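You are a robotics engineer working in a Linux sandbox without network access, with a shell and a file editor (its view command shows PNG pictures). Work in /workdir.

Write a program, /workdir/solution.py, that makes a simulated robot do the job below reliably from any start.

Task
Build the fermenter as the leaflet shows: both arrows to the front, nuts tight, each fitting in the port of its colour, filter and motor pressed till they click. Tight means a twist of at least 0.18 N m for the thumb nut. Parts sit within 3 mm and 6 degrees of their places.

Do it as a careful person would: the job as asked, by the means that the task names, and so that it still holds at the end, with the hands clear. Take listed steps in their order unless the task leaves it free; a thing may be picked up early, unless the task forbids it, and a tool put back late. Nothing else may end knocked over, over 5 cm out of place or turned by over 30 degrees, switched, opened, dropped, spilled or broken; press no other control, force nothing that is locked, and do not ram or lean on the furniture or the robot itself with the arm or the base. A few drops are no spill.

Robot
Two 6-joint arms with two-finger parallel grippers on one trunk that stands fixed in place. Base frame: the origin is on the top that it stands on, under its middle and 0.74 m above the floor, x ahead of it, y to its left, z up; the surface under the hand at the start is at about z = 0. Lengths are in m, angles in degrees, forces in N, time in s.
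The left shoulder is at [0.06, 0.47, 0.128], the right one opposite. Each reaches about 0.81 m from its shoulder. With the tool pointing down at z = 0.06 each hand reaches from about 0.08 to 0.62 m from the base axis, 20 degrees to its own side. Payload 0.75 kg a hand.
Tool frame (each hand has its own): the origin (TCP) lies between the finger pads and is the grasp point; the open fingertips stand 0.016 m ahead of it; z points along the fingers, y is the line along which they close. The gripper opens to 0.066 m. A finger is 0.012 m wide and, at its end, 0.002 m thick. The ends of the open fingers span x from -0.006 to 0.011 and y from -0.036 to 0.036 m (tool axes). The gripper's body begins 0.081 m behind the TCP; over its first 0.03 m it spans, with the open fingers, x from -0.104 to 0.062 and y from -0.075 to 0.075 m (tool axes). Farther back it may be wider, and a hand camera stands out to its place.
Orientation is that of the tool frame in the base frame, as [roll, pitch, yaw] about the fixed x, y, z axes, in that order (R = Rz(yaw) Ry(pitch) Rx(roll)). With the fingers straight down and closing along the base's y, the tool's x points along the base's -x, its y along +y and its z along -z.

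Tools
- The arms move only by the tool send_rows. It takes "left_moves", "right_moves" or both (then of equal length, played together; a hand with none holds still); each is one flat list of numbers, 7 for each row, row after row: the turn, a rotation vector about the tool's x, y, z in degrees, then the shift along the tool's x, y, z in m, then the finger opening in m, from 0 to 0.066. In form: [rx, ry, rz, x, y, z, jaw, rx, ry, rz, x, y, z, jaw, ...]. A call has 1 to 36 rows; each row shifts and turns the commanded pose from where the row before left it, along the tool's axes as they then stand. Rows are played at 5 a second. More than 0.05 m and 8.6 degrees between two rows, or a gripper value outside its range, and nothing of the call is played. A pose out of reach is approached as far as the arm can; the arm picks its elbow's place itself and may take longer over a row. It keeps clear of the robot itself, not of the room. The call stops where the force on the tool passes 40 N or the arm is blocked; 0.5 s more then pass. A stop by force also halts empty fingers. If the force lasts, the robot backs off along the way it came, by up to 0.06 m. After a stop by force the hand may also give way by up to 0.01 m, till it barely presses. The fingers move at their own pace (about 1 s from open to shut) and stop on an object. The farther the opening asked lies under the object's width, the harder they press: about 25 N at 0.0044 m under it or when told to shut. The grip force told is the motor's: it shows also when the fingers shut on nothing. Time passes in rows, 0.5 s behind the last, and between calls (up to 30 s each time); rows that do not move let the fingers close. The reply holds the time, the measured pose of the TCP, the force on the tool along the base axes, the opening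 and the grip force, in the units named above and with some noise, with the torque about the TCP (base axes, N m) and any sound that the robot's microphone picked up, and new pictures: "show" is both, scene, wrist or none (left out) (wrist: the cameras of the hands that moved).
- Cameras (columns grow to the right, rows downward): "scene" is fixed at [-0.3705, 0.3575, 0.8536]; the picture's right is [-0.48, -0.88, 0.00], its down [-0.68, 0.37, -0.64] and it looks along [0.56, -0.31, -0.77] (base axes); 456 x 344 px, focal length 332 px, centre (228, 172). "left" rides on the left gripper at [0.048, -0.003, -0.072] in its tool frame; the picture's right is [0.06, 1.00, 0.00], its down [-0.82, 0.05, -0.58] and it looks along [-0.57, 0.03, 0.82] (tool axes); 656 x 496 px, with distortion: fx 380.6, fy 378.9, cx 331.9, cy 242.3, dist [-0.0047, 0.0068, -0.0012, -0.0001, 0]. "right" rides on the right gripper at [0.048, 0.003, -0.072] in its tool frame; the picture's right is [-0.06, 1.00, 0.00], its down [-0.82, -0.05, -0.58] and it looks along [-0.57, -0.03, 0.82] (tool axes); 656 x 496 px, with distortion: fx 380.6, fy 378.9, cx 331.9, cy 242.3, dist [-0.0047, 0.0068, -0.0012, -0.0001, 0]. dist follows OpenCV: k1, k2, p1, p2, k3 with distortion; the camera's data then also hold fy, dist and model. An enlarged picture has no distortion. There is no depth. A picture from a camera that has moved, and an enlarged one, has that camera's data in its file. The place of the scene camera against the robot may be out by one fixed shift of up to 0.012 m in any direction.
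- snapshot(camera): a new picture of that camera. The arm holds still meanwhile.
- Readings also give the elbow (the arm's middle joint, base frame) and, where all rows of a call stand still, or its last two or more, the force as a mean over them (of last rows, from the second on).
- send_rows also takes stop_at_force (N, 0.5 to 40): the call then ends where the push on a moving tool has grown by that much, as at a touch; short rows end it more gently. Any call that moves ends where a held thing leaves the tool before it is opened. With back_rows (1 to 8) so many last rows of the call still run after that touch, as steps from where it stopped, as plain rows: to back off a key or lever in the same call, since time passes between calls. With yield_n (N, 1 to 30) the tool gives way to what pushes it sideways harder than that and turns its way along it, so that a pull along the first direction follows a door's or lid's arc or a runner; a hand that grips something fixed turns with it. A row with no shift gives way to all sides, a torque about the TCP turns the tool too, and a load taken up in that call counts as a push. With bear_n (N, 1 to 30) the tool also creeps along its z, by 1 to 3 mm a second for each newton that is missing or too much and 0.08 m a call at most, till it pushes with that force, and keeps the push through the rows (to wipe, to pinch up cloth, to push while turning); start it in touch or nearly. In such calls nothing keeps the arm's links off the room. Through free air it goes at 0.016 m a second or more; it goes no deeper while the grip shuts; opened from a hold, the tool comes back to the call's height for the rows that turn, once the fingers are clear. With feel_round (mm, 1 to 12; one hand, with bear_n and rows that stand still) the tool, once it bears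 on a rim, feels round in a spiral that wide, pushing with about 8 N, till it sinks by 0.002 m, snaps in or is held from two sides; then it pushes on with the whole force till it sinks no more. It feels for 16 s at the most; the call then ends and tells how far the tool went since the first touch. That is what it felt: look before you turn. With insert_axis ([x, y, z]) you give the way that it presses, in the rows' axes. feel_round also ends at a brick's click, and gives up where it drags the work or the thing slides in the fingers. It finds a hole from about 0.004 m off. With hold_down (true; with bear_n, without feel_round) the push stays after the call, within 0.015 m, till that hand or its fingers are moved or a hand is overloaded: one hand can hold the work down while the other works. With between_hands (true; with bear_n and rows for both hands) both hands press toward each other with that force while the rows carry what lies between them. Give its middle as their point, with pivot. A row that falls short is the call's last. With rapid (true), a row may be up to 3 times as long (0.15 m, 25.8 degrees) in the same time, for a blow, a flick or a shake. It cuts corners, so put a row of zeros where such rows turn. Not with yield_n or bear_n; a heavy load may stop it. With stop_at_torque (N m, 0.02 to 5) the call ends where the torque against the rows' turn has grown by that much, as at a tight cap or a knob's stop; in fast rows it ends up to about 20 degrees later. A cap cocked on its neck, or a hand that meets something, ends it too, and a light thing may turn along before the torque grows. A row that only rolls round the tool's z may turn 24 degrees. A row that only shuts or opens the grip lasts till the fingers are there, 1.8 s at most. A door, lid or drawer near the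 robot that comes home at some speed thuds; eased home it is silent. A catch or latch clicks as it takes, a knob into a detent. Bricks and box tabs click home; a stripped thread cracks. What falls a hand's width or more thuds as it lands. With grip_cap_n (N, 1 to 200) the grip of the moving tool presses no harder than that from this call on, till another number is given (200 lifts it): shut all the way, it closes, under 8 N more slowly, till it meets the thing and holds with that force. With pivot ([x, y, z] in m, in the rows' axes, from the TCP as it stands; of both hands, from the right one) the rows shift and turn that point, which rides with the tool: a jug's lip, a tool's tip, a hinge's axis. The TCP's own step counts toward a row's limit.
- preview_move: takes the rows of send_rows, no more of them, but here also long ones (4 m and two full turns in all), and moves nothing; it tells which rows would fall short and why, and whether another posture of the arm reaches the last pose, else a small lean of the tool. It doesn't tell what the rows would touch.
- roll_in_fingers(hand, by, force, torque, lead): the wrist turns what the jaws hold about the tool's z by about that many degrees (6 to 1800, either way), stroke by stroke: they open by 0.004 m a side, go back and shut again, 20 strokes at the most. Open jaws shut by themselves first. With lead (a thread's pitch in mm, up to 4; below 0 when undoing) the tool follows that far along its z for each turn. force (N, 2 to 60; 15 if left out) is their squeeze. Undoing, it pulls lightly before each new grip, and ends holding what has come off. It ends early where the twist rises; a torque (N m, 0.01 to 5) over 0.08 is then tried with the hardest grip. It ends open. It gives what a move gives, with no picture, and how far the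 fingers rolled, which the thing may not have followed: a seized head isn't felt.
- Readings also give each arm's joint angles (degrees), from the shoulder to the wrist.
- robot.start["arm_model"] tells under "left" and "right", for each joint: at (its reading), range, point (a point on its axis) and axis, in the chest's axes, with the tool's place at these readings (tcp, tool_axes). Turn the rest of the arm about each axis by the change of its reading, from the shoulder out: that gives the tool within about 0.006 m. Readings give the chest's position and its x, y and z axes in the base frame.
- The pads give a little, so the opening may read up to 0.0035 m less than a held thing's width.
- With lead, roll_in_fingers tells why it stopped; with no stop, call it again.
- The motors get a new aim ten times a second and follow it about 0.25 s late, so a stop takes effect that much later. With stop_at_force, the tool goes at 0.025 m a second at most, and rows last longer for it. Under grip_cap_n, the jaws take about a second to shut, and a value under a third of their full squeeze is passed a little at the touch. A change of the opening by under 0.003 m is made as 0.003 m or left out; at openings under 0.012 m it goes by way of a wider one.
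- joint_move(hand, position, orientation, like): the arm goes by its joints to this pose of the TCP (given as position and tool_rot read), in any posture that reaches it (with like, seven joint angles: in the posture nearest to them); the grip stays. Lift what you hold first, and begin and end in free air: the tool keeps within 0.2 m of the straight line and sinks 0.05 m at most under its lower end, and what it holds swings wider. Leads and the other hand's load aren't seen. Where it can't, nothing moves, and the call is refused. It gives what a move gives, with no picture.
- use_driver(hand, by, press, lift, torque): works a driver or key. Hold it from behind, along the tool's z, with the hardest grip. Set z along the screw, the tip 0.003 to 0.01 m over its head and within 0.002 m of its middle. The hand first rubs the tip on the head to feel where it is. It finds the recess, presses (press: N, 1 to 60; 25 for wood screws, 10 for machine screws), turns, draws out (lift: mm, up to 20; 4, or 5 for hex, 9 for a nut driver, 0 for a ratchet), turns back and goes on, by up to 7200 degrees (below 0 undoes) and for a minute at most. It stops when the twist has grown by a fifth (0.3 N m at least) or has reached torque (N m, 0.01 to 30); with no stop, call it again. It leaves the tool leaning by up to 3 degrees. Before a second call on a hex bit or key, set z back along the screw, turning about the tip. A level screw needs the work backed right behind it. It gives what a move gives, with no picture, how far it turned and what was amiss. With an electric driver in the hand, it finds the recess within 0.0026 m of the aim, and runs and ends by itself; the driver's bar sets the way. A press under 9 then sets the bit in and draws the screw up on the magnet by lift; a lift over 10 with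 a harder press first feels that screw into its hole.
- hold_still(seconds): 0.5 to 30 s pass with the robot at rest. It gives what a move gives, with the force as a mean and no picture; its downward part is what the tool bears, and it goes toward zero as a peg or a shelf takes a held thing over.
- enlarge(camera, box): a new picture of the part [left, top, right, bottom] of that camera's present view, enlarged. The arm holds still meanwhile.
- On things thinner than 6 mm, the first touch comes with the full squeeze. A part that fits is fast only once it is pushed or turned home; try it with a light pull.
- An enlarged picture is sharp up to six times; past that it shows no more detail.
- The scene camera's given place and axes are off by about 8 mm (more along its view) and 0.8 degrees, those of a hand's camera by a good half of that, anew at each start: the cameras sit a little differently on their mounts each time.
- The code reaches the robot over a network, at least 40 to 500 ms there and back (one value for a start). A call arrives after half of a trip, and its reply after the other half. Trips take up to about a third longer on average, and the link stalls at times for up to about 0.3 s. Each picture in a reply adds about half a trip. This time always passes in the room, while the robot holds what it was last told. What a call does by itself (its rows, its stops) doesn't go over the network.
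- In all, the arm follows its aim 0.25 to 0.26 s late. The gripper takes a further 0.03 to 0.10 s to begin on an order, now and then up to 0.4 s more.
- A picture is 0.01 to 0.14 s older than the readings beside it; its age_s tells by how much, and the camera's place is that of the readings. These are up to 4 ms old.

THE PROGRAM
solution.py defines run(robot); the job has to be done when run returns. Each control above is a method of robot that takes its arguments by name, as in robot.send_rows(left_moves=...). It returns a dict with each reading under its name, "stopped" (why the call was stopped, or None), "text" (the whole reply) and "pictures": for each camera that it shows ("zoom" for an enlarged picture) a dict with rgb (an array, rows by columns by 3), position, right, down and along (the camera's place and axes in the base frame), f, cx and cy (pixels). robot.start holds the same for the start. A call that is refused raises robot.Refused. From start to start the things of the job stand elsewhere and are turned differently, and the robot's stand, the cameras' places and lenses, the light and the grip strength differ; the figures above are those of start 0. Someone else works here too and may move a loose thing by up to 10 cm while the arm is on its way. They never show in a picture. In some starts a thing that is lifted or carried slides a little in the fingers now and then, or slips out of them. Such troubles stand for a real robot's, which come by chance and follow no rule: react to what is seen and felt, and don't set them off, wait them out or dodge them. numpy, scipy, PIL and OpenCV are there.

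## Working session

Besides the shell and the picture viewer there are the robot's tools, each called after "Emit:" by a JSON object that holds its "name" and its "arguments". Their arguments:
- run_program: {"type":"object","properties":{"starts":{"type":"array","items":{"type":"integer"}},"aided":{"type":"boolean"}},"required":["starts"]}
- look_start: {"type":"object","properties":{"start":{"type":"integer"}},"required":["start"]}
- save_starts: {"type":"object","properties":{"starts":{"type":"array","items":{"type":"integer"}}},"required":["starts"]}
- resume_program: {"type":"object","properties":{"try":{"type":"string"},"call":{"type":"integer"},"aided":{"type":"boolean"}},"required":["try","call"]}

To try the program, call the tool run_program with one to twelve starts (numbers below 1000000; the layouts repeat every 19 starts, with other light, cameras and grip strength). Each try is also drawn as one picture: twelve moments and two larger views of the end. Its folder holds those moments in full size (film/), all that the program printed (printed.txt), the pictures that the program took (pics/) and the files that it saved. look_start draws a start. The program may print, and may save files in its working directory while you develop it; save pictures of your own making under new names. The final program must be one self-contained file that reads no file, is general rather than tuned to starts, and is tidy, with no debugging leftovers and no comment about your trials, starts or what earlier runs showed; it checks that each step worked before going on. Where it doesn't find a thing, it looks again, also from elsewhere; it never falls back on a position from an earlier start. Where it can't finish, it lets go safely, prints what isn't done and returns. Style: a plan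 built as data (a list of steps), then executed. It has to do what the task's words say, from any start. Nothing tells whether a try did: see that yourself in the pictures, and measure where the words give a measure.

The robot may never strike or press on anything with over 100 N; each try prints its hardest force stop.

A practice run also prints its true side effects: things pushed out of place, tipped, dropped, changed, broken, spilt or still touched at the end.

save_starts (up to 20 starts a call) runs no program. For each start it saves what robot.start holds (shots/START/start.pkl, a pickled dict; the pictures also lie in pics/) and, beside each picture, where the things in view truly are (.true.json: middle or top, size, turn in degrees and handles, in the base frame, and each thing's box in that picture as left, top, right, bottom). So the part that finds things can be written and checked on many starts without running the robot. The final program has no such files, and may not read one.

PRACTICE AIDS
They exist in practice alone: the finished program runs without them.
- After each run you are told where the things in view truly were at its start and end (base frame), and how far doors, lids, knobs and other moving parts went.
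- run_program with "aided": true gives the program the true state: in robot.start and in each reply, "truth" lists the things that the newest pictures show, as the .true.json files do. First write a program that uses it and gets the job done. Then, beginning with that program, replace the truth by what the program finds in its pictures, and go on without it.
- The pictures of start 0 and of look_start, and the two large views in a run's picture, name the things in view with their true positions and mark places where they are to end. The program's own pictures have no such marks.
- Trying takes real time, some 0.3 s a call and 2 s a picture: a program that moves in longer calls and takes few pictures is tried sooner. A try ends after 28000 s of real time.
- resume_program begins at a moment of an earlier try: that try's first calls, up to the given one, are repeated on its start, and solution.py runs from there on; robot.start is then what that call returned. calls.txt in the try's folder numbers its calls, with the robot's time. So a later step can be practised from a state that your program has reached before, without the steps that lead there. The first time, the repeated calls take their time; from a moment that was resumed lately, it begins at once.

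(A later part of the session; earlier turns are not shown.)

```bash
cd /workdir && cat src/80_plan.py dev/dbg.py; ls runs/051_start214; cat runs/051_start214/printed.txt; tail -60 runs/051_start214/calls.txt | cut -c1-220
```

```text
# ------------------------------------------------------------------ the plan

SEATS = {
    "shaft": Seat("stand", shift(z=VESSEL_FLOOR), (RIM - VESSEL_FLOOR,), watched=True),
    "plate": Seat("stand", shift(z=RIM), (VESSEL_FLOOR + SHAFT_TOP - RIM, STUD_TOP - RIM), keyed=True, watched=True),
    **{nut: Seat("plate", shift(x, 0, PLATE_TOP), (STUD_TOP - RIM - PLATE_TOP,), proud=0.006, search=0.0025)
       for nut, x in zip(NUTS, (-STUD_OUT, STUD_OUT))},
    **{name: Seat("plate", shift(*PORTS[COLOURS[name]], PLATE_TOP), (length,), watched=True)
       for name, (length, _) in RODS.items()},
    "filter": Seat("plate", shift(*PORTS["green"], PLATE_TOP + CAP_TOP), (0.010,), proud=0.002, watched=True),
    "motor": Seat("plate", shift(z=BOSS_TOP - 0.010), (0.048, 0.010), proud=0.002, watched=True),
}

PLAN = [
    ("survey", None),
    ("place", "shaft"),
    ("place", "plate"),
    ("place", "first nut"),
    ("tighten", "first nut"),
    ("place", "second nut"),
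    ("tighten", "second nut"),
    ("place", "red"),
    ("place", "blue"),
    ("place", "yellow"),
    ("place", "green"),
    ("place", "condenser"),
    ("place", "filter"),
    ("click", "filter"),
    ("place", "motor"),
    ("click", "motor"),
    ("stand_back", None),
]


def perform(builder, skill, name):
    """Tries one step of the plan until it has worked, a few times at most."""
    for attempt in range(8):
        try:
            if attempt:
                builder.recover()
            getattr(builder, skill)(*((builder.things[name], SEATS[name]) if name else ()))
            return True
        except (Trouble, builder.robot.Refused) as trouble:
            print(f"{skill} {name or ''}: {trouble}")
    return False


def run(robot):
    builder = Builder(robot)
    for index, step in enumerate(PLAN):
        if not perform(builder, *step):
            if not perform(builder, "stand_back", None):
                perform(builder, "let_go", None)
            print("Not done:", ", ".join(f"{skill} {name}" for skill, name in PLAN[index:] if name))
            return
    print("The fermenter is built.")


# ================================================================== DEV ONLY
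import pickle, time, traceback, os
np.set_printoptions(linewidth=200, suppress=True)
class Spy:
    def __init__(s, robot):
        s._r = robot; s.start = robot.start; s.Refused = robot.Refused; s.n = 0; s.last_truth=[]; s.t=0; s.force={}
        s.f = open('calls.log', 'a'); s.eat(robot.start)
    def eat(s, r):
        if r.get('truth') is not None: s.last_truth = r['truth']
        s.t=r.get('time_s',s.t)
        for side in ('left','right'): s.force[side]=r.get(side+'_contact_force',s.force.get(side))
    def __getattr__(s, name):
        if name.startswith('__'): raise AttributeError(name)
        def f(**k):
            r = getattr(s._r, name)(**k); s.n += 1; s.eat(r)
            kk = {a: (len(b) // 7 if a.endswith('_moves') else b) for a, b in k.items()}
            side = k.get('hand') or k.get('camera') or ('left' if 'left_moves' in k else 'right')
            extra = [l for l in r['text'].split('\n') if not l.startswith(('left', 'right', 'chest', 'time_s','taken','stops so far')) and l.strip()]
            print(s.n, name, kk, {a[len(side)+1:]: r[a] for a in r if a.startswith(side) and 'elbow' not in a and 'joint' not in a}, r['stopped'], extra, file=s.f, flush=True)
            if extra and name=='send_rows': log('  !!',side,str(extra)[:200])
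            for cam, p in (r.get('pictures') or {}).items():
                s.pic = dict(p, truth=r.get('truth'), cam=k.get('camera'), n=s.n)
            return r
        return f
def log(*a):
    print(SPY.n, *a, file=open('log.txt', 'a'))
def fmt(T): return f"p{(T[:3,3]*1000).round(1)} ax{np.degrees(T[:2,2]).round(1)} yaw{heading(T[:3,0]):.1f}"
def dtw(A,B): return (twist(inv(A)@B)*[57.3,57.3,57.3,1e3,1e3,1e3]).round(1)
def patch(cls,name):
    def deco(f):
        old=getattr(cls,name); setattr(cls,name,lambda self,*a,**k: f(lambda *a2,**k2: old(self,*a2,**k2),self,*a,**k))
    return deco
@patch(Bench,'look')
def _(old, self, arm, *a, **k):
    v = old(arm, *a, **k); v.n = SPY.n; v.im = v.rgb[:, :, ::-1].copy(); v.truth=SPY.pic['truth']
    os.makedirs('v', exist_ok=True)
    e = cv2.morphologyEx(v.blind.astype(np.uint8), cv2.MORPH_GRADIENT, np.ones((2, 2))) > 0; v.im[e] = (255, 128, 0)
    cv2.putText(v.im, f"{v.n} {arm.side}", (5, 490), 0, 0.7, (0, 255, 255), 2)
    cv2.imwrite(f'v/{v.n:04d}.jpg', v.im)
    p = dict(SPY.pic); p['rgb'] = cv2.imencode('.png', p['rgb'])[1]
    pickle.dump(dict(pic=p, side=arm.side, q=v.q, state=state_of(self)), open(f'v/{v.n:04d}.pkl', 'wb'))
    return v
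def paint(v, shape, fit):
    if not hasattr(v, 'im'): return
    p, px, n, k = v.samples(shape, fit.T)
    if len(p) == 0: return
    off, st = nearest_edges(v, px, n, k, 1)
    for q, o, s in zip(px, off, st): cv2.circle(v.im, tuple(np.rint(q * 16).astype(int)), 14, (0, 255, 0) if abs(o) < .9 and s > .2 else (0, 0, 255), -1, cv2.LINE_AA, 4)
    cv2.imwrite(f'v/{v.n:04d}.jpg', v.im, [cv2.IMWRITE_JPEG_QUALITY, 90])
NAMES = {'stand': 'fermenter stand', 'holder': 'probe holder', 'leaflet': 'leaflet', 'shaft': 'stirrer shaft', 'plate': 'head plate', 'motor': 'stirrer motor',
         'first nut': 'thumb nut', 'second nut': 'thumb nut', 'yellow': 'temperature probe', 'blue': 'oxygen probe', 'red': 'acidity probe', 'green': 'air pipe', 'condenser': 'condenser', 'filter': 'air filter'}
def terr(thing,T,truth=None):
    c=apply(T,(thing.tip+thing.top)/2*Z) if thing.name not in('holder','stand') else None
    ts=[t for t in (truth or SPY.last_truth or []) if t['name']==NAMES[thing.name]]
    if not ts: return ''
    if c is None: c=np.r_[T[:2,3],ts[0]['centre'][2]+T[2,3]]
    t=min(ts,key=lambda t:norm(c-t['centre']))
    return f"ERR{((c-t['centre'])*1000).round(1)} true{t['centre']} y{t['yaw']:.0f} t{t['tilt']}"
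@patch(Bench,'fit')
def _(old, self, view, thing, T, *a, **k):
    f = old(view, thing, T, *a, **k)
    if not getattr(self,'quiet',0):
        paint(view, thing.shape, f)
        log('  fit', view.arm.side[0], thing.name, f'{f.hits}/{f.count}', fmt(view.place @ f.T), 'd', ((view.place @ f.T - T[0])[:3, 3] * 1000).round(1), terr(thing,view.place@f.T,view.truth))
    return f
@patch(Finder,'spot')
def _(old,self,view,thing):
    self.quiet=1; f=old(view,thing); self.quiet=0
    if f.good(0.55,40): paint(view,thing.shape,f)
    self.spots=getattr(self,'spots','')+f' {view.n}:{f.hits}/{f.count}'*(f.hits>0); return f
@patch(Finder,'locate')
def _(old,self,views,thing,*a,**k):
    self.spots=''; r=old(views,thing,*a,**k)
    log('  locate',thing.name,self.spots,*((fmt(thing.T),'mark',thing.mark,terr(thing,thing.T,[t for v in views for t in v.truth or []])) if r else ('NO',))); return r
@patch(Builder,'fit_in_hand')
def _(old,self,view,arm):
    G=arm.held; f=old(view,arm); paint(view,arm.part.shape,f); N=inv(arm.tool())@view.place@f.T
    log('  hand',view.arm.side[0],arm.part.name,f'{f.hits}/{f.count}',dtw(shift(*PAD),N@inv(G)@shift(*PAD)),'ax',np.degrees((view.place@f.T)[:2,2]).round(1),terr(arm.part,view.place@f.T),'before',terr(arm.part,arm.tool()@G)[:22])
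    return f
@patch(Builder,'best_way')
def _(old,self,part,*a):
    t=time.time(); w=old(part,*a)
    log(' way',part.name,fmt(self.seat_pose(w[2])),(w[2].host[:1] or 'T'),w[0].side,'tilt',round(np.degrees(np.arctan2(w[1][2,0],-w[1][2,2]))),f'{time.time()-t:.1f}s'); return w
GOAL=None
@patch(Builder,'lower')
def _(old,self,arm,goal,*a,**k):
    global GOAL
    GOAL=goal
    try: r=old(arm,goal,*a,**k)
    finally: GOAL=None
    log(' lowered',r); return r
@patch(Arm,'send')
def _(old,self,rows,**k):
    r=old(rows,**k)
    pickle.dump((SPY.n,self.side,self.aim,self.q,self.part and self.part.name,len(rows),GOAL is not None,SPY.force[self.side]),open('joints.pkl','ab'))
    if GOAL is not None and self.part:
        D=inv(GOAL)@self.tool()@self.held; tip=self.part.tip*Z
        log('   ',traceback.extract_stack()[-4].name[:3],f'tip{((apply(D,tip)-tip)*1000).round(1)} ax{np.degrees(D[:2,2]).round(1)} yaw{heading(D[:3,0]):.1f} F{SPY.force[self.side]} w{self.width}')
    return r
@patch(Arm,'grip')
def _(old,self,jaw,**k):
    r=old(jaw,**k)
    if jaw==0 and k.get('grip_cap_n')!=15: log('  closed',self.width,r[self.side+'_grasp_force'])
    return r
@patch(Arm,'roll')
def _(old,self,a,**k):
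    r=old(a,**k)
    if a>0: log('  roll',round(a,1),f'q5 {self.q[5]:.1f} tq {-self.torque@forward(self.shoulder,self.q)[:3,2]:.2f}',np.round(SPY.force[self.side]).astype(int),self.width,f'lag {(self.aim-self.q)[5]:.1f}',nutinfo(self))
    return r
def nutinfo(arm):
    ts=[t for t in SPY.last_truth or [] if t['name']=='thumb nut']; ps=[t for t in SPY.last_truth or [] if t['name']=='head plate']
    if not ts or not ps: return ''
    p=apply(arm.tool(),PAD); t=min(ts,key=lambda t:norm(p-t['centre']))
    return f"nut {t['yaw']} {((p-t['centre'])*1000).round(0)} plate {ps[0]['centre']} {ps[0]['yaw']}"
@patch(Arm,'press')
def _(old,self,F,*a,**k):
    r=old(F,*a,**k)
    if GOAL is None and F: log('  press',F,fmt(self.tool()@shift(*FINGERTIP)),SPY.force[self.side])
    return r
@patch(Arm,'settle')
def _(old,self,T,point,*a,**k):
    n=SPY.n; relax=self.relax; self.relax=lambda:(log('  !! blocked',(self.miss(T,point)*1000).round(1)),relax())
    try: old(T,point,*a,**k)
    finally: del self.relax
def state_of(b):
    c=b.calibration; ms=c.models; simple=(int,float,bool,str,np.ndarray,type(None),tuple)
    return pickle.dumps(dict(things={n:{k:v for k,v in t.__dict__.items() if isinstance(v,simple) and k not in('hold','radius','tip','top')} for n,t in b.things.items()},
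        stock=[t.name for t in b.stock], built=[t.name for t in b.built], arms=[dict({k:v for k,v in a.__dict__.items() if isinstance(v,simple)},part=a.part and a.part.name,model=a.model.__dict__) for a in b.arms],
        marks=c.marks,cov=c.covariance,sightings=[(ms.index(s[0]),*s[1:]) for s in c.sightings],fingers=[(ms.index(s[0]),*s[1:]) for s in c.finger_fits]))
def restore(b,blob):
    d=pickle.loads(blob); c=b.calibration
    for n,t in d['things'].items(): b.things[n].__dict__.update(t)
    b.built=[b.things[n] for n in d.get('built',['stand'])]; b.stock=[b.things[n] for n in d['stock']]; b.things['holder'].shape=holder_shape(d['stock'])
    for a,s in zip(b.arms,d['arms']):
        a.model.__dict__.update(s.pop('model')); a.__dict__.update(s); a.part=a.part and b.things[a.part]
    c.marks,c.covariance=d['marks'],d['cov']; c.sightings=[(c.models[s[0]],*s[1:]) for s in d['sightings']]; c.finger_fits=[(c.models[s[0]],*s[1:]) for s in d['fingers']]
_perform=perform; _run=run; _print=print; RESUME=None; STOP=None
def print(*a,**k):
    if 'file' not in k: log('PRINT',*a)
    _print(*a,**k)
def perform(b,skill,name):
    global RESUME
    if RESUME:
        if (skill,name)!=RESUME[1]: return True
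        n,blob=pickle.load(open(f'/workdir/runs/{RESUME[0]}/state/{skill}_{name}.pkl','rb')); restore(b,blob); SPY.n=n; RESUME=None
    if (skill,name)==STOP: raise StopIteration
    os.makedirs('state',exist_ok=True); pickle.dump((SPY.n,state_of(b)),open(f'state/{skill}_{name}.pkl','wb'))
    log('STEP',skill,name,f't={SPY.t:.0f} real={time.time()-T0:.0f}')
    return _perform(b,skill,name)
def run(robot):
    global SPY,T0
    SPY=Spy(robot); T0=time.time()
    if RESUME: SPY.start=pickle.load(open(f'/workdir/runs/{RESUME[0]}/start.pkl','rb'))
    pickle.dump(dict(SPY.start),open('start.pkl','wb'))
    try: _run(SPY)
    except StopIteration: pass
    except Exception: log(traceback.format_exc()[-1500:]); print('EXC')
    log('END',f't={SPY.t:.0f} real={time.time()-T0:.0f}')
calls.txt
film
film.png
pics
printed.txt
solution.py
place second nut: the right arm cannot reach where it should
place second nut: the right arm cannot reach where it should
place second nut: the right arm cannot reach where it should
place second nut: the right arm cannot reach where it should
place second nut: the right arm cannot reach where it should
place second nut: the right arm cannot reach where it should
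place second nut: the right arm cannot reach where it should
place second nut: the right arm cannot reach where it should
Not done: place second nut, tighten second nut, place red, place blue, place yellow, place green, place condenser, place filter, click filter, place motor, click motor
181 407.6 s send_rows
182 408.9 s send_rows
183 410.1 s send_rows
184 412.8 s send_rows
185 413.9 s send_rows
186 415.1 s send_rows
187 416.2 s send_rows
188 417.3 s send_rows
189 418.5 s send_rows
190 419.6 s send_rows
191 420.7 s send_rows
192 421.9 s send_rows
193 423.0 s send_rows
194 424.1 s send_rows
195 425.3 s send_rows
196 426.4 s send_rows
197 427.5 s send_rows
198 428.7 s send_rows
199 429.8 s send_rows
200 430.9 s send_rows
201 432.1 s send_rows
202 433.2 s send_rows
203 434.5 s send_rows
204 436.6 s send_rows
205 438.4 s send_rows
206 438.6 s snapshot
207 443.8 s send_rows
208 450.0 s send_rows
209 450.9 s send_rows
210 453.3 s send_rows
211 455.1 s send_rows
212 456.0 s send_rows
213 458.3 s send_rows
214 460.1 s send_rows
215 461.0 s send_rows
216 463.4 s send_rows
217 466.3 s send_rows
218 467.3 s send_rows
219 469.6 s send_rows
220 472.0 s send_rows
221 472.2 s snapshot
222 482.7 s send_rows
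223 483.6 s send_rows
224 485.9 s send_rows
225 488.7 s send_rows
226 488.9 s snapshot
227 502.2 s send_rows
228 503.1 s send_rows
229 505.5 s send_rows
230 508.3 s send_rows
231 508.5 s snapshot
232 519.9 s send_rows
233 520.9 s send_rows
234 523.2 s send_rows
235 526.1 s send_rows
236 526.3 s snapshot
237 539.0 s send_rows
238 539.9 s send_rows
239 542.2 s send_rows
240 548.2 s send_rows
```

View /workdir/runs/051_start214/film.png

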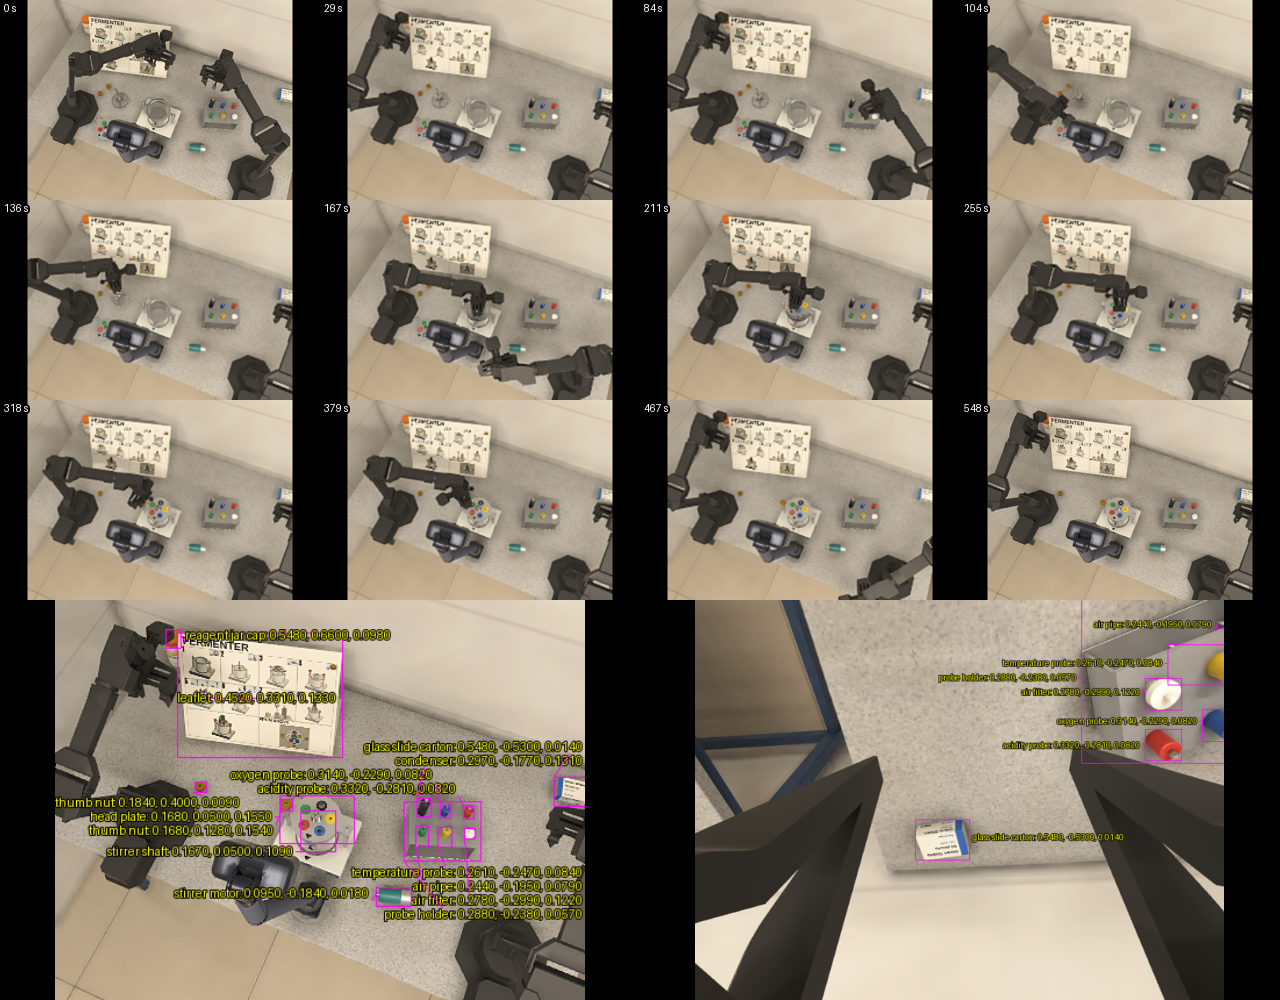

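```bash
cd /workdir && cat src/65_find.py; cat dev/ed.py; cat dev/n7.py; ls dev; sed -n 1,80p dev/lib.py
```

```text
class Finder(Bench):
    """Finds the things on the table, and calibrates the arms on them."""

    SWEEPS = [(0.19, (15, 45, 75, 100)), (0.31, (85, 60, 35, 10)), (0.15, (-25, 20, 65, 110))]  # reach and turns

    def sweep(self, arm, reach, turns):
        self.park(self.partner(arm))
        arm.jaw = OPEN
        for inward in turns:
            self.travel(arm, self.lookout(arm, inward, reach))
            yield self.look(arm)

    def guesses(self, view, thing):
        """Groups of poses that a thing may have, going by one feature of a picture each."""
        name = thing.name
        if name == "leaflet":
            return [[end @ shift(x, 0.1, -0.007)
                     for ends in corners(view, 0.007) for end, x in zip(ends, (0.21, -0.21))]]
        if name == "stand":
            return [spun(pose(), RIM * Z, point, range(0, 180, 6)) for point in rings(view, RIM, (0.06, 0.049))]
        if name == "shaft":
            return [[shift(*point[:2])] for point in rings(view, 0.004, (0.047, 0.040))]
        if name == "holder":
            tags = {COLOURS[part.name]: (*SLOTS[part.name], HOLDER_TOP + 0.02) for part in self.stock}
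            return by_colour(view, pose(), tags) if tags else []
        if name == "plate":
            tags = {colour: (*at, PLATE_TOP) for colour, at in PORTS.items() if colour != "dark"}
            return by_colour(view, shift(z=RIM * (thing in self.built)), tags)
        levels = [0] if thing.T is None else [0, STAND_BASE, HOLDER_TOP, RIM + PLATE_TOP]
        tag, no_shelves = 0.85 * thing.hold * Z, [thing, self.things["leaflet"], *self.fixtures]
        groups = [poses for level in levels for rest in thing.attitudes
                  for poses in by_colour(view, shift(z=level) @ rest, {COLOURS[name]: tag})
                  if not level or self.room(np.r_[apply(poses[0], tag)[:2], level - 0.002], no_shelves) < 0.005]
        if name in NUTS:
            return [quarter for poses in groups for quarter in np.array_split(poses, 4)]
        return groups + [[self.slot(thing)]] if name in SLOTS else groups

    def spot(self, view, thing):
        """Searches a whole picture for a thing."""
        self.screen(self.placed(view), thing)
        joined = self.built if thing in self.built else [thing]
        fits = [self.fit(view, thing, poses, 0.006, 6, reach=18 if norm((poses[0] - view.place)[:3, 3]) < 0.19 else 6)
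                for poses in self.guesses(view, thing) if len(poses)]
        fits = [fit for fit in fits if self.room(apply(view.place @ fit.T, 0.005 * Z), joined) > 0.002]
        fits = [fit for fit in fits if fit.good(0.8)
                or all(norm((view.place @ fit.T - T)[:3, 3]) > 0.015 for T in thing.not_at)]
        best = max(fits, key=Fit.merit, default=Fit(pose()))
        if thing.name == "stand" and best.good():
            both_ways = [view.place @ best.T @ pose(rz(yaw)) for yaw in (0, 180)]
            best = max((self.fit(view, thing, [T], 0.001, reach=1) for T in both_ways), key=Fit.merit)
        return best

    def locate(self, views, thing, landmark=False):
        """Notes a thing from the view that shows it best; tells whether any does."""
        view, fit = max(((view, self.spot(view, thing)) for view in views), key=lambda pair: pair[1].merit())
        found = fit.good(0.6, 110 if landmark or thing.name == "leaflet" else 45)
        found = found or thing.name in SLOTS and fit.good(0.8, 25)
        if found:
            self.note(view, thing, fit, landmark)
        return found

    def inspect(self, arm, thing, landmark=False):
        """Sees from close by how a thing lies; a landmark is seen from two sides, which tells the arm's errors."""
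        self.park(self.partner(arm))
        wanted, distance = (2, 0.2 + 0.5 * thing.top) if landmark else (1, 0.16)
        arm.jaw, used, sightings = OPEN, [], 0
        while sightings < wanted and len(used) < wanted + 2:
            used.append(self.viewpoint(arm, apply(thing.T, 0.7 * thing.top * Z), distance, used))
            self.travel(arm, used[-1])
            sightings += self.locate([self.look(arm)], thing, landmark)
        if not sightings:
            raise self.gone(thing)

    def survey(self):
        """Finds every thing, and what is wrong with the arms' readings."""
        landmarks = [self.things[name] for name in ("plate", "holder", "stand")]
        others = [thing for thing in self.things.values() if thing not in landmarks + self.stock]
        for reach, turns in self.SWEEPS:
            views = []
            for arm in self.arms:
                views += self.sweep(arm, reach, turns)
                self.learn_fingers(arm, views[-3::2])
                for thing in landmarks:
                    self.locate(views[-len(turns):], thing, landmark=True)
            for thing in others:
                if thing.T is None:
                    self.locate(views, thing)
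            missing = [thing.name for thing in landmarks + others if thing.T is None]
            if not missing:
                break
        if set(missing) - {"leaflet"}:
            raise Trouble("not found: " + ", ".join(missing))
        (left, right), (plate, holder, stand) = self.arms, landmarks
        for arm, thing in ((right, stand), (right, holder), (left, plate), (left, stand)):
            self.inspect(arm, thing, landmark=True)

    def search_views(self, thing):
        """Pictures of where a thing last was, then of the whole table."""
        near = thing.T[:3, 3] * (1, 1, 0)
        arms = self.by_nearness(near)
        turn = -np.sign(arms[0].shoulder[1]) * heading(near - arms[0].shoulder)
        yield from self.sweep(arms[0], np.clip(norm((near - arms[0].shoulder)[:2]) - 0.06, 0.15, 0.36), [turn])
        for reach, turns in self.SWEEPS:
            for arm in arms:
                yield from self.sweep(arm, reach, turns)

    def find(self, thing):
        if not any(self.locate([view], thing) for view in self.search_views(thing)):
            raise Trouble(f"the {thing.name} is nowhere to be seen")


import glob
def _f(f): return glob.glob(f'/workdir/src/{f}*')[0] if '/' not in f else '/workdir/'+f
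def sub(f,a,b,n=1):
    f=_f(f); s=open(f).read()
    if a not in s: print('!!!! NOT FOUND',f,a[:70]); return
    open(f,'w').write(s.replace(a,b) if n==0 else s.replace(a,b,n))
def between(f,a,b,new):
    f=_f(f); s=open(f).read()
    try: i=s.index(a); j=s.index(b,i) if b else len(s)
    except ValueError: print('!!!! NOT FOUND',f,a[:70]); open('/tmp/lost.txt','a').write(new); return
    open(f,'w').write(s[:i]+new+s[j:])
"""what the robot refused near its shoulder against what it did"""
exec(open('/workdir/dev/lib.py').read())
bad=[];ok=[]
for f in glob.glob('/workdir/runs/0[234]*/calls.log'):
    try: st=pickle.load(open(f[:-9]+'start.pkl','rb'))
    except Exception: continue
    for l in open(f):
        m=re.search(r"\{'(left|right)_moves.*'position': (\[.*?\]), 'tool_rot': (\[.*?\]).*'width': ([\d.]+)",l)
        if not m: continue
        sh=np.add(st['chest position'],st['arm_model'][m[1]]['point'][1]); p=np.array(eval(m[2]))-sh*(1,1,0)
        if norm(p[:2])>0.24: continue
        T=pose(Rotation.from_euler('xyz',eval(m[3]),degrees=True).as_matrix(),p)
        (bad if "robot's body" in l else ok).append((off_shoulder(np.zeros(3),T[None])[0],T,float(m[4]),f.split('/')[-2]+'#'+l.split()[0]))
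def line(x):
    T=x[1]; return f"{x[0]*1000:.0f} w{x[2]} {x[3]} "+' '.join(f"({norm(q[:2])*1000:.0f},{q[2]*1000:.0f})" for q in apply(T,[(0,0,0.016)]+[o[:3] for o in OFF_SHOULDER]))
print('refused'); [print(line(x)) for x in sorted(bad,key=lambda x:x[0])[::1+len(bad)//22]]
print('done',len(ok)); seen=set()
for x in sorted(ok,key=lambda x:x[0]):
    k=(round(x[0]*150),round(x[1][2,3]*25))
    if k not in seen and len(seen)<16: seen.add(k); print(line(x))
a1.py
aid.py
base0.py
brief.py
c1.py
c2.py
c3.py
check.py
d1.py
d2.py
d3.py
dbg.py
drop.py
e1.py
e2.py
e3.py
ed.py
exp.py
f1.py
f2.py
flip.py
fp.py
fr.py
g1.py
g2.py
g3.py
geo.py
h1.py
h2.py
lib.py
margins.py
mm.py
mont.py
n1.py
n2.py
n3.py
n4.py
n5.py
n6.py
n7.py
n8.py
n9.py
p1.py
p2.py
p3.py
pm.py
prof.py
r1.py
r2.py
slide.py
survey.py
t1.py
t2.py
t3.py
t4.py
t5.py
t6.py
t7.py
t8.py
tab.py
v.py
import sys,pickle,glob,os,time
sys.path.insert(0,'/workdir/dev')
for f in sorted(glob.glob('/workdir/src/*.py')): exec(compile(open(f).read(),f,'exec'))
from mm import mont
np.set_printoptions(linewidth=200,suppress=True)
def load(d,k): return pickle.load(open(f'/workdir/runs/{d}/s{k:03d}.pkl','rb'))
def darkfingers(v):
    dark=(v.lab[...,0]<30).astype(np.uint8); n,l=cv2.connectedComponents(dark)
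    m=np.isin(l,[x for x in (l[270,10],l[280,645],l[470,60],l[470,610]) if x>0]).astype(np.uint8)
    v.blind=cv2.dilate(m,np.ones((9,9)))>0
def draw(v,shape,T,im=None,sc=1):
    im=cv2.resize(v.rgb[:,:,::-1],None,fx=sc,fy=sc,interpolation=cv2.INTER_CUBIC) if im is None else im
    p,px,n,k=v.samples(shape,T)
    if len(p)==0: return im
    off,st=nearest_edges(v,px,n,k,1)
    for q,o,s in zip(px,off,st): cv2.circle(im,tuple(np.rint(((q+.5)*sc-.5)*16).astype(int)),16,(0,255,0) if abs(o)<.9 and s>.2 else (0,0,255),-1,cv2.LINE_AA,4)
    return im
def crop(v,shape,T,size=480,text=None):
    p,px,n,k=v.samples(shape,T)
    if len(p)<2: px=np.array([[0,0],v.size])
    lo=px.min(0)-20; hi=px.max(0)+20; c=(lo+hi)/2; h=(hi-lo).max()/2; sc=size/2/h
    im=draw(v,shape,T,sc=sc); im=cv2.getRectSubPix(im,(size,size),tuple((c*sc).tolist()))
    if text: cv2.putText(im,text,(4,16),0,0.55,(255,0,255),2)
    return im
def truth(p,name):
    for t in p['truth']:
        if t['name']==name: return t
import types
def vload(run,n):
    d=pickle.load(open(sorted(glob.glob(f'/workdir/runs/{run}*'))[0]+f'/v/{n:04d}.pkl','rb')); p=d['pic']; p['rgb']=cv2.imdecode(p['rgb'],1)
    v=View(p); v.place=d['place']; v.q=d['q']; m=object.__new__(ArmModel); m.__dict__.update(d['model']); v.model=m
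    v.blind=finger_mask(v,m.mount(),d['width']); v.d=d; v.truth=p['truth']; v.n=n; return v
_d=open('/workdir/dev/dbg.py').read()
for _a,_b in (('def fmt','def patch'),('NAMES =','@patch(Bench,\'fit\')'),('def state_of','_perform=')): exec(_d[_d.index(_a):_d.index(_b)])
SPY=types.SimpleNamespace(last_truth=None)
def rdir(run): return sorted(glob.glob(f'/workdir/runs/{run}' + ('' if 'start' in run else '*')))[0]
def bench(run): return Builder(types.SimpleNamespace(start=pickle.load(open(rdir(run)+'/start.pkl','rb'))))
def vids(run): return [int(f[-8:-4]) for f in sorted(glob.glob(rdir(run)+'/v/*.pkl'))]
def vload(run,n,b=None,state=True):
    b=b or bench(run); d=pickle.load(open(rdir(run)+f'/v/{n:04d}.pkl','rb')); p=d['pic']; p['rgb']=cv2.imdecode(p['rgb'],1)
    s=pickle.loads(d['state'])
    if state: restore(b,d['state'])
    else:
        for a,x in zip(b.arms,s['arms']): a.q,a.width=x['q'],x['width']
    arm=b.arms[d['side']=='right']; b.robot.snapshot=lambda camera:{'pictures':{camera:p}}
    v=b.look(arm); v.truth=p['truth']; v.n=n; v.b=b; return v
import json
def truth_bench(k):
    b=Builder(types.SimpleNamespace(start=pickle.load(open(f'/workdir/shots/{k}/start.pkl','rb'))))
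    ts={}
    for f in glob.glob(f'/workdir/shots/{k}/pics/*.true.json'):
        for t in json.load(open(f))['things']:
            if t not in ts.setdefault(t['name'],[]) and not any(o['centre']==t['centre'] for o in ts[t['name']]): ts[t['name']].append(t)
    for n,th in b.things.items():
        if th in b.stock or NAMES[n] not in ts: continue
        t=ts[NAMES[n]][-(n=='second nut')]
        th.T=pose(rz(t['yaw']),(*t['centre'][:2],0))
        if n=='motor': th.T=pose(rz(t['yaw'])@ry(90),t['centre'])@shift(z=-0.0415)
    if b.things['stand'].T is None: b.things['stand'].T=pose(rz(-90),(0.168,-0.05,0))
    for p in b.stock: p.T=b.things['holder'].T@shift(*SLOTS[p.name],HOLDER_TOP)
    b.ts=ts
    for t in b.things.values(): t.lost=t.T is None
    return b
def show(c):
    for t,row in zip(TILTS,c):
        if np.isfinite(row).any(): print(f'{t:4d}',''.join('.' if not np.isfinite(x) else str(min(9,int(x))) for x in row))
def scatter(series,w=520,h=380,title=''):
    im=np.full((h,w,3),255,np.uint8); P=np.vstack([np.c_[x,y] for x,y in series]); lo,hi=np.percentile(P,0.1,0),np.percentile(P,99.9,0); pad=(hi-lo)*0.05+1e-9; lo-=pad; hi+=pad
    to=lambda p:np.c_[45+(p[:,0]-lo[0])/(hi-lo)[0]*(w-55),h-22-(p[:,1]-lo[1])/(hi-lo)[1]*(h-35)].astype(int)
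    for k in (0,1):
        st=10**np.floor(np.log10((hi-lo)[k]/4)); st*=[m for m in(1,2,5,10) if (hi-lo)[k]/st/m<9][0]
        for v in np.arange(np.ceil(lo[k]/st)*st,hi[k],st):
            a,b=lo.copy(),hi.copy(); a[k]=b[k]=v; a,b=to(np.array([a,b])); cv2.line(im,a,b,(215,215,215))
            cv2.putText(im,f'{round(v,6):g}',(a[0]-12,h-6) if k==0 else (2,a[1]+4),0,0.4,(0,0,0))
    for i,(x,y) in enumerate(series):
        c=cv2.cvtColor(np.uint8([[[i*47%180,255,200]]]),cv2.COLOR_HSV2BGR)[0,0].tolist()
        for p in to(np.c_[x,y]): cv2.circle(im,p,2,c,-1)
    cv2.putText(im,title,(60,12),0,0.45,(0,0,0)); return im
def joints(run):
    f=open(rdir(run)+'/joints.pkl','rb'); J=[]
```

```bash
cd /workdir && ls runs/051_start214/pics | grep -v json | tr '\n' ' '; cat dev/pm.py; python dev/pm.py 051_start214 0-11 4 400
```

```text
000_left.png 000_right.png 000_scene.png 004_left.png 006_left.png 009_left.png 011_left.png 015_right.png 017_right.png 020_right.png 022_right.png 025_right.png 028_right.png 031_right.png 034_right.png 039_left.png 042_left.png 044_left.png 047_left.png 050_left.png 052_left.png 060_left.png 061_zoom.png 083_zoom.png 084_left.png 088_left.png 090_left.png 092_left.png 103_left.png 104_zoom.png 125_zoom.png 129_left.png 131_left.png 134_left.png 144_left.png 154_left.png 157_left.png 239_left.png 256_right.png 261_right.png 267_right.png 272_right.png import sys,glob,os
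from PIL import Image,ImageDraw
run=sys.argv[1]; ids=sys.argv[2]; cols=int(sys.argv[3]); w=int(sys.argv[4])
fs=sorted(glob.glob(f'/workdir/runs/{run}/pics/*.png'))
if '-' in ids:
    lo,hi=map(int,ids.split('-')); fs=[f for f in fs if lo<=int(os.path.basename(f).split('_')[0])<=hi]
else:
    s=set(map(int,ids.split(','))); fs=[f for f in fs if int(os.path.basename(f).split('_')[0]) in s]
h=w*496//656
M=Image.new('RGB',(cols*w,h*((len(fs)+cols-1)//cols)))
for k,f in enumerate(fs):
    im=Image.open(f).convert('RGB').resize((w,h)); ImageDraw.Draw(im).text((3,3),os.path.basename(f),fill=(255,255,0)); M.paste(im,((k%cols)*w,(k//cols)*h))
M.save(sys.argv[5] if len(sys.argv)>5 else '/workdir/out/m.png')
```

View /workdir/out/m.png

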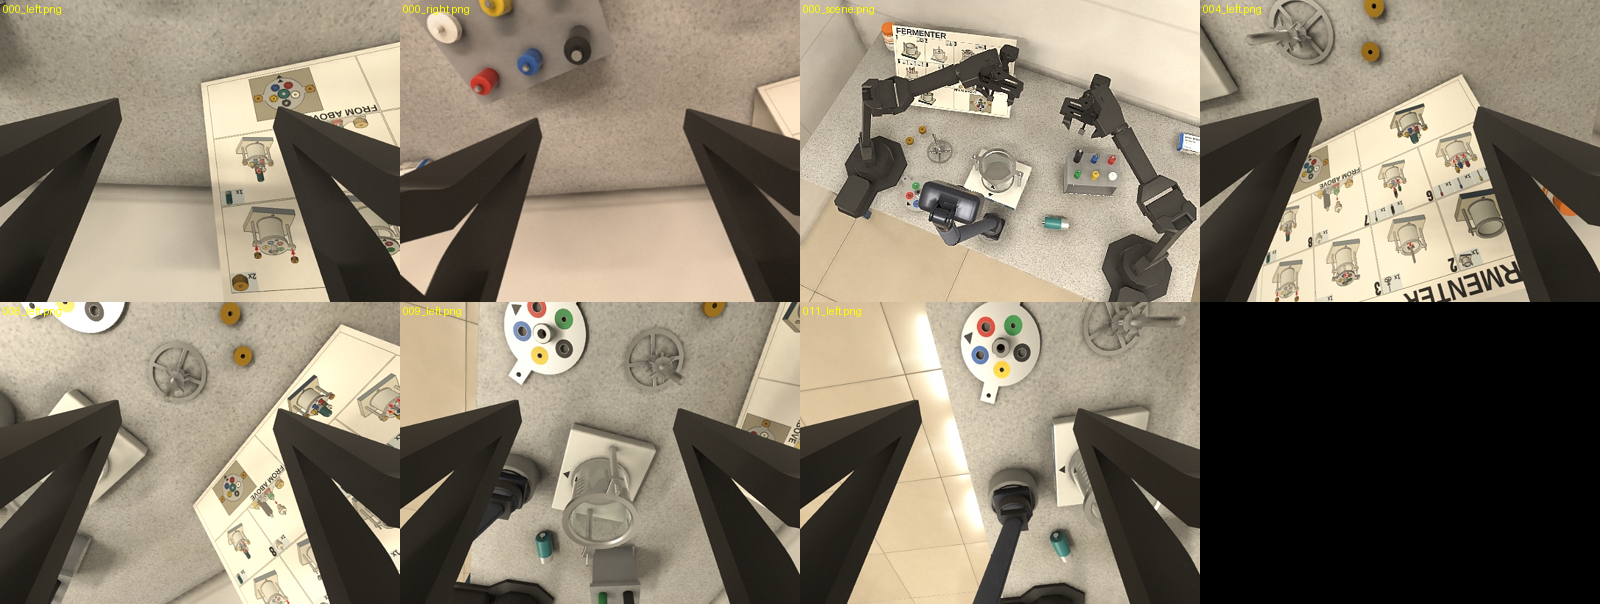

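```bash
cd /workdir && python dev/pm.py 051_start214 15,17,20,22,256,261,267,272 4 400; cat runs/051_start214/pics/256_right.json | head -c 900
```

```text
{"position": [-0.0794, -0.4087, 0.1634], "right": [-0.9966, 0.0466, -0.0681], "down": [0.0157, 0.9173, 0.3979], "along": [0.081, 0.3955, -0.9149], "f": 380.6, "cx": 331.9, "cy": 242.3, "fy": 378.9, "dist": [-0.0047, 0.0068, -0.0012, -0.0001, 0], "model": "radial", "age_s": 0.026}
```

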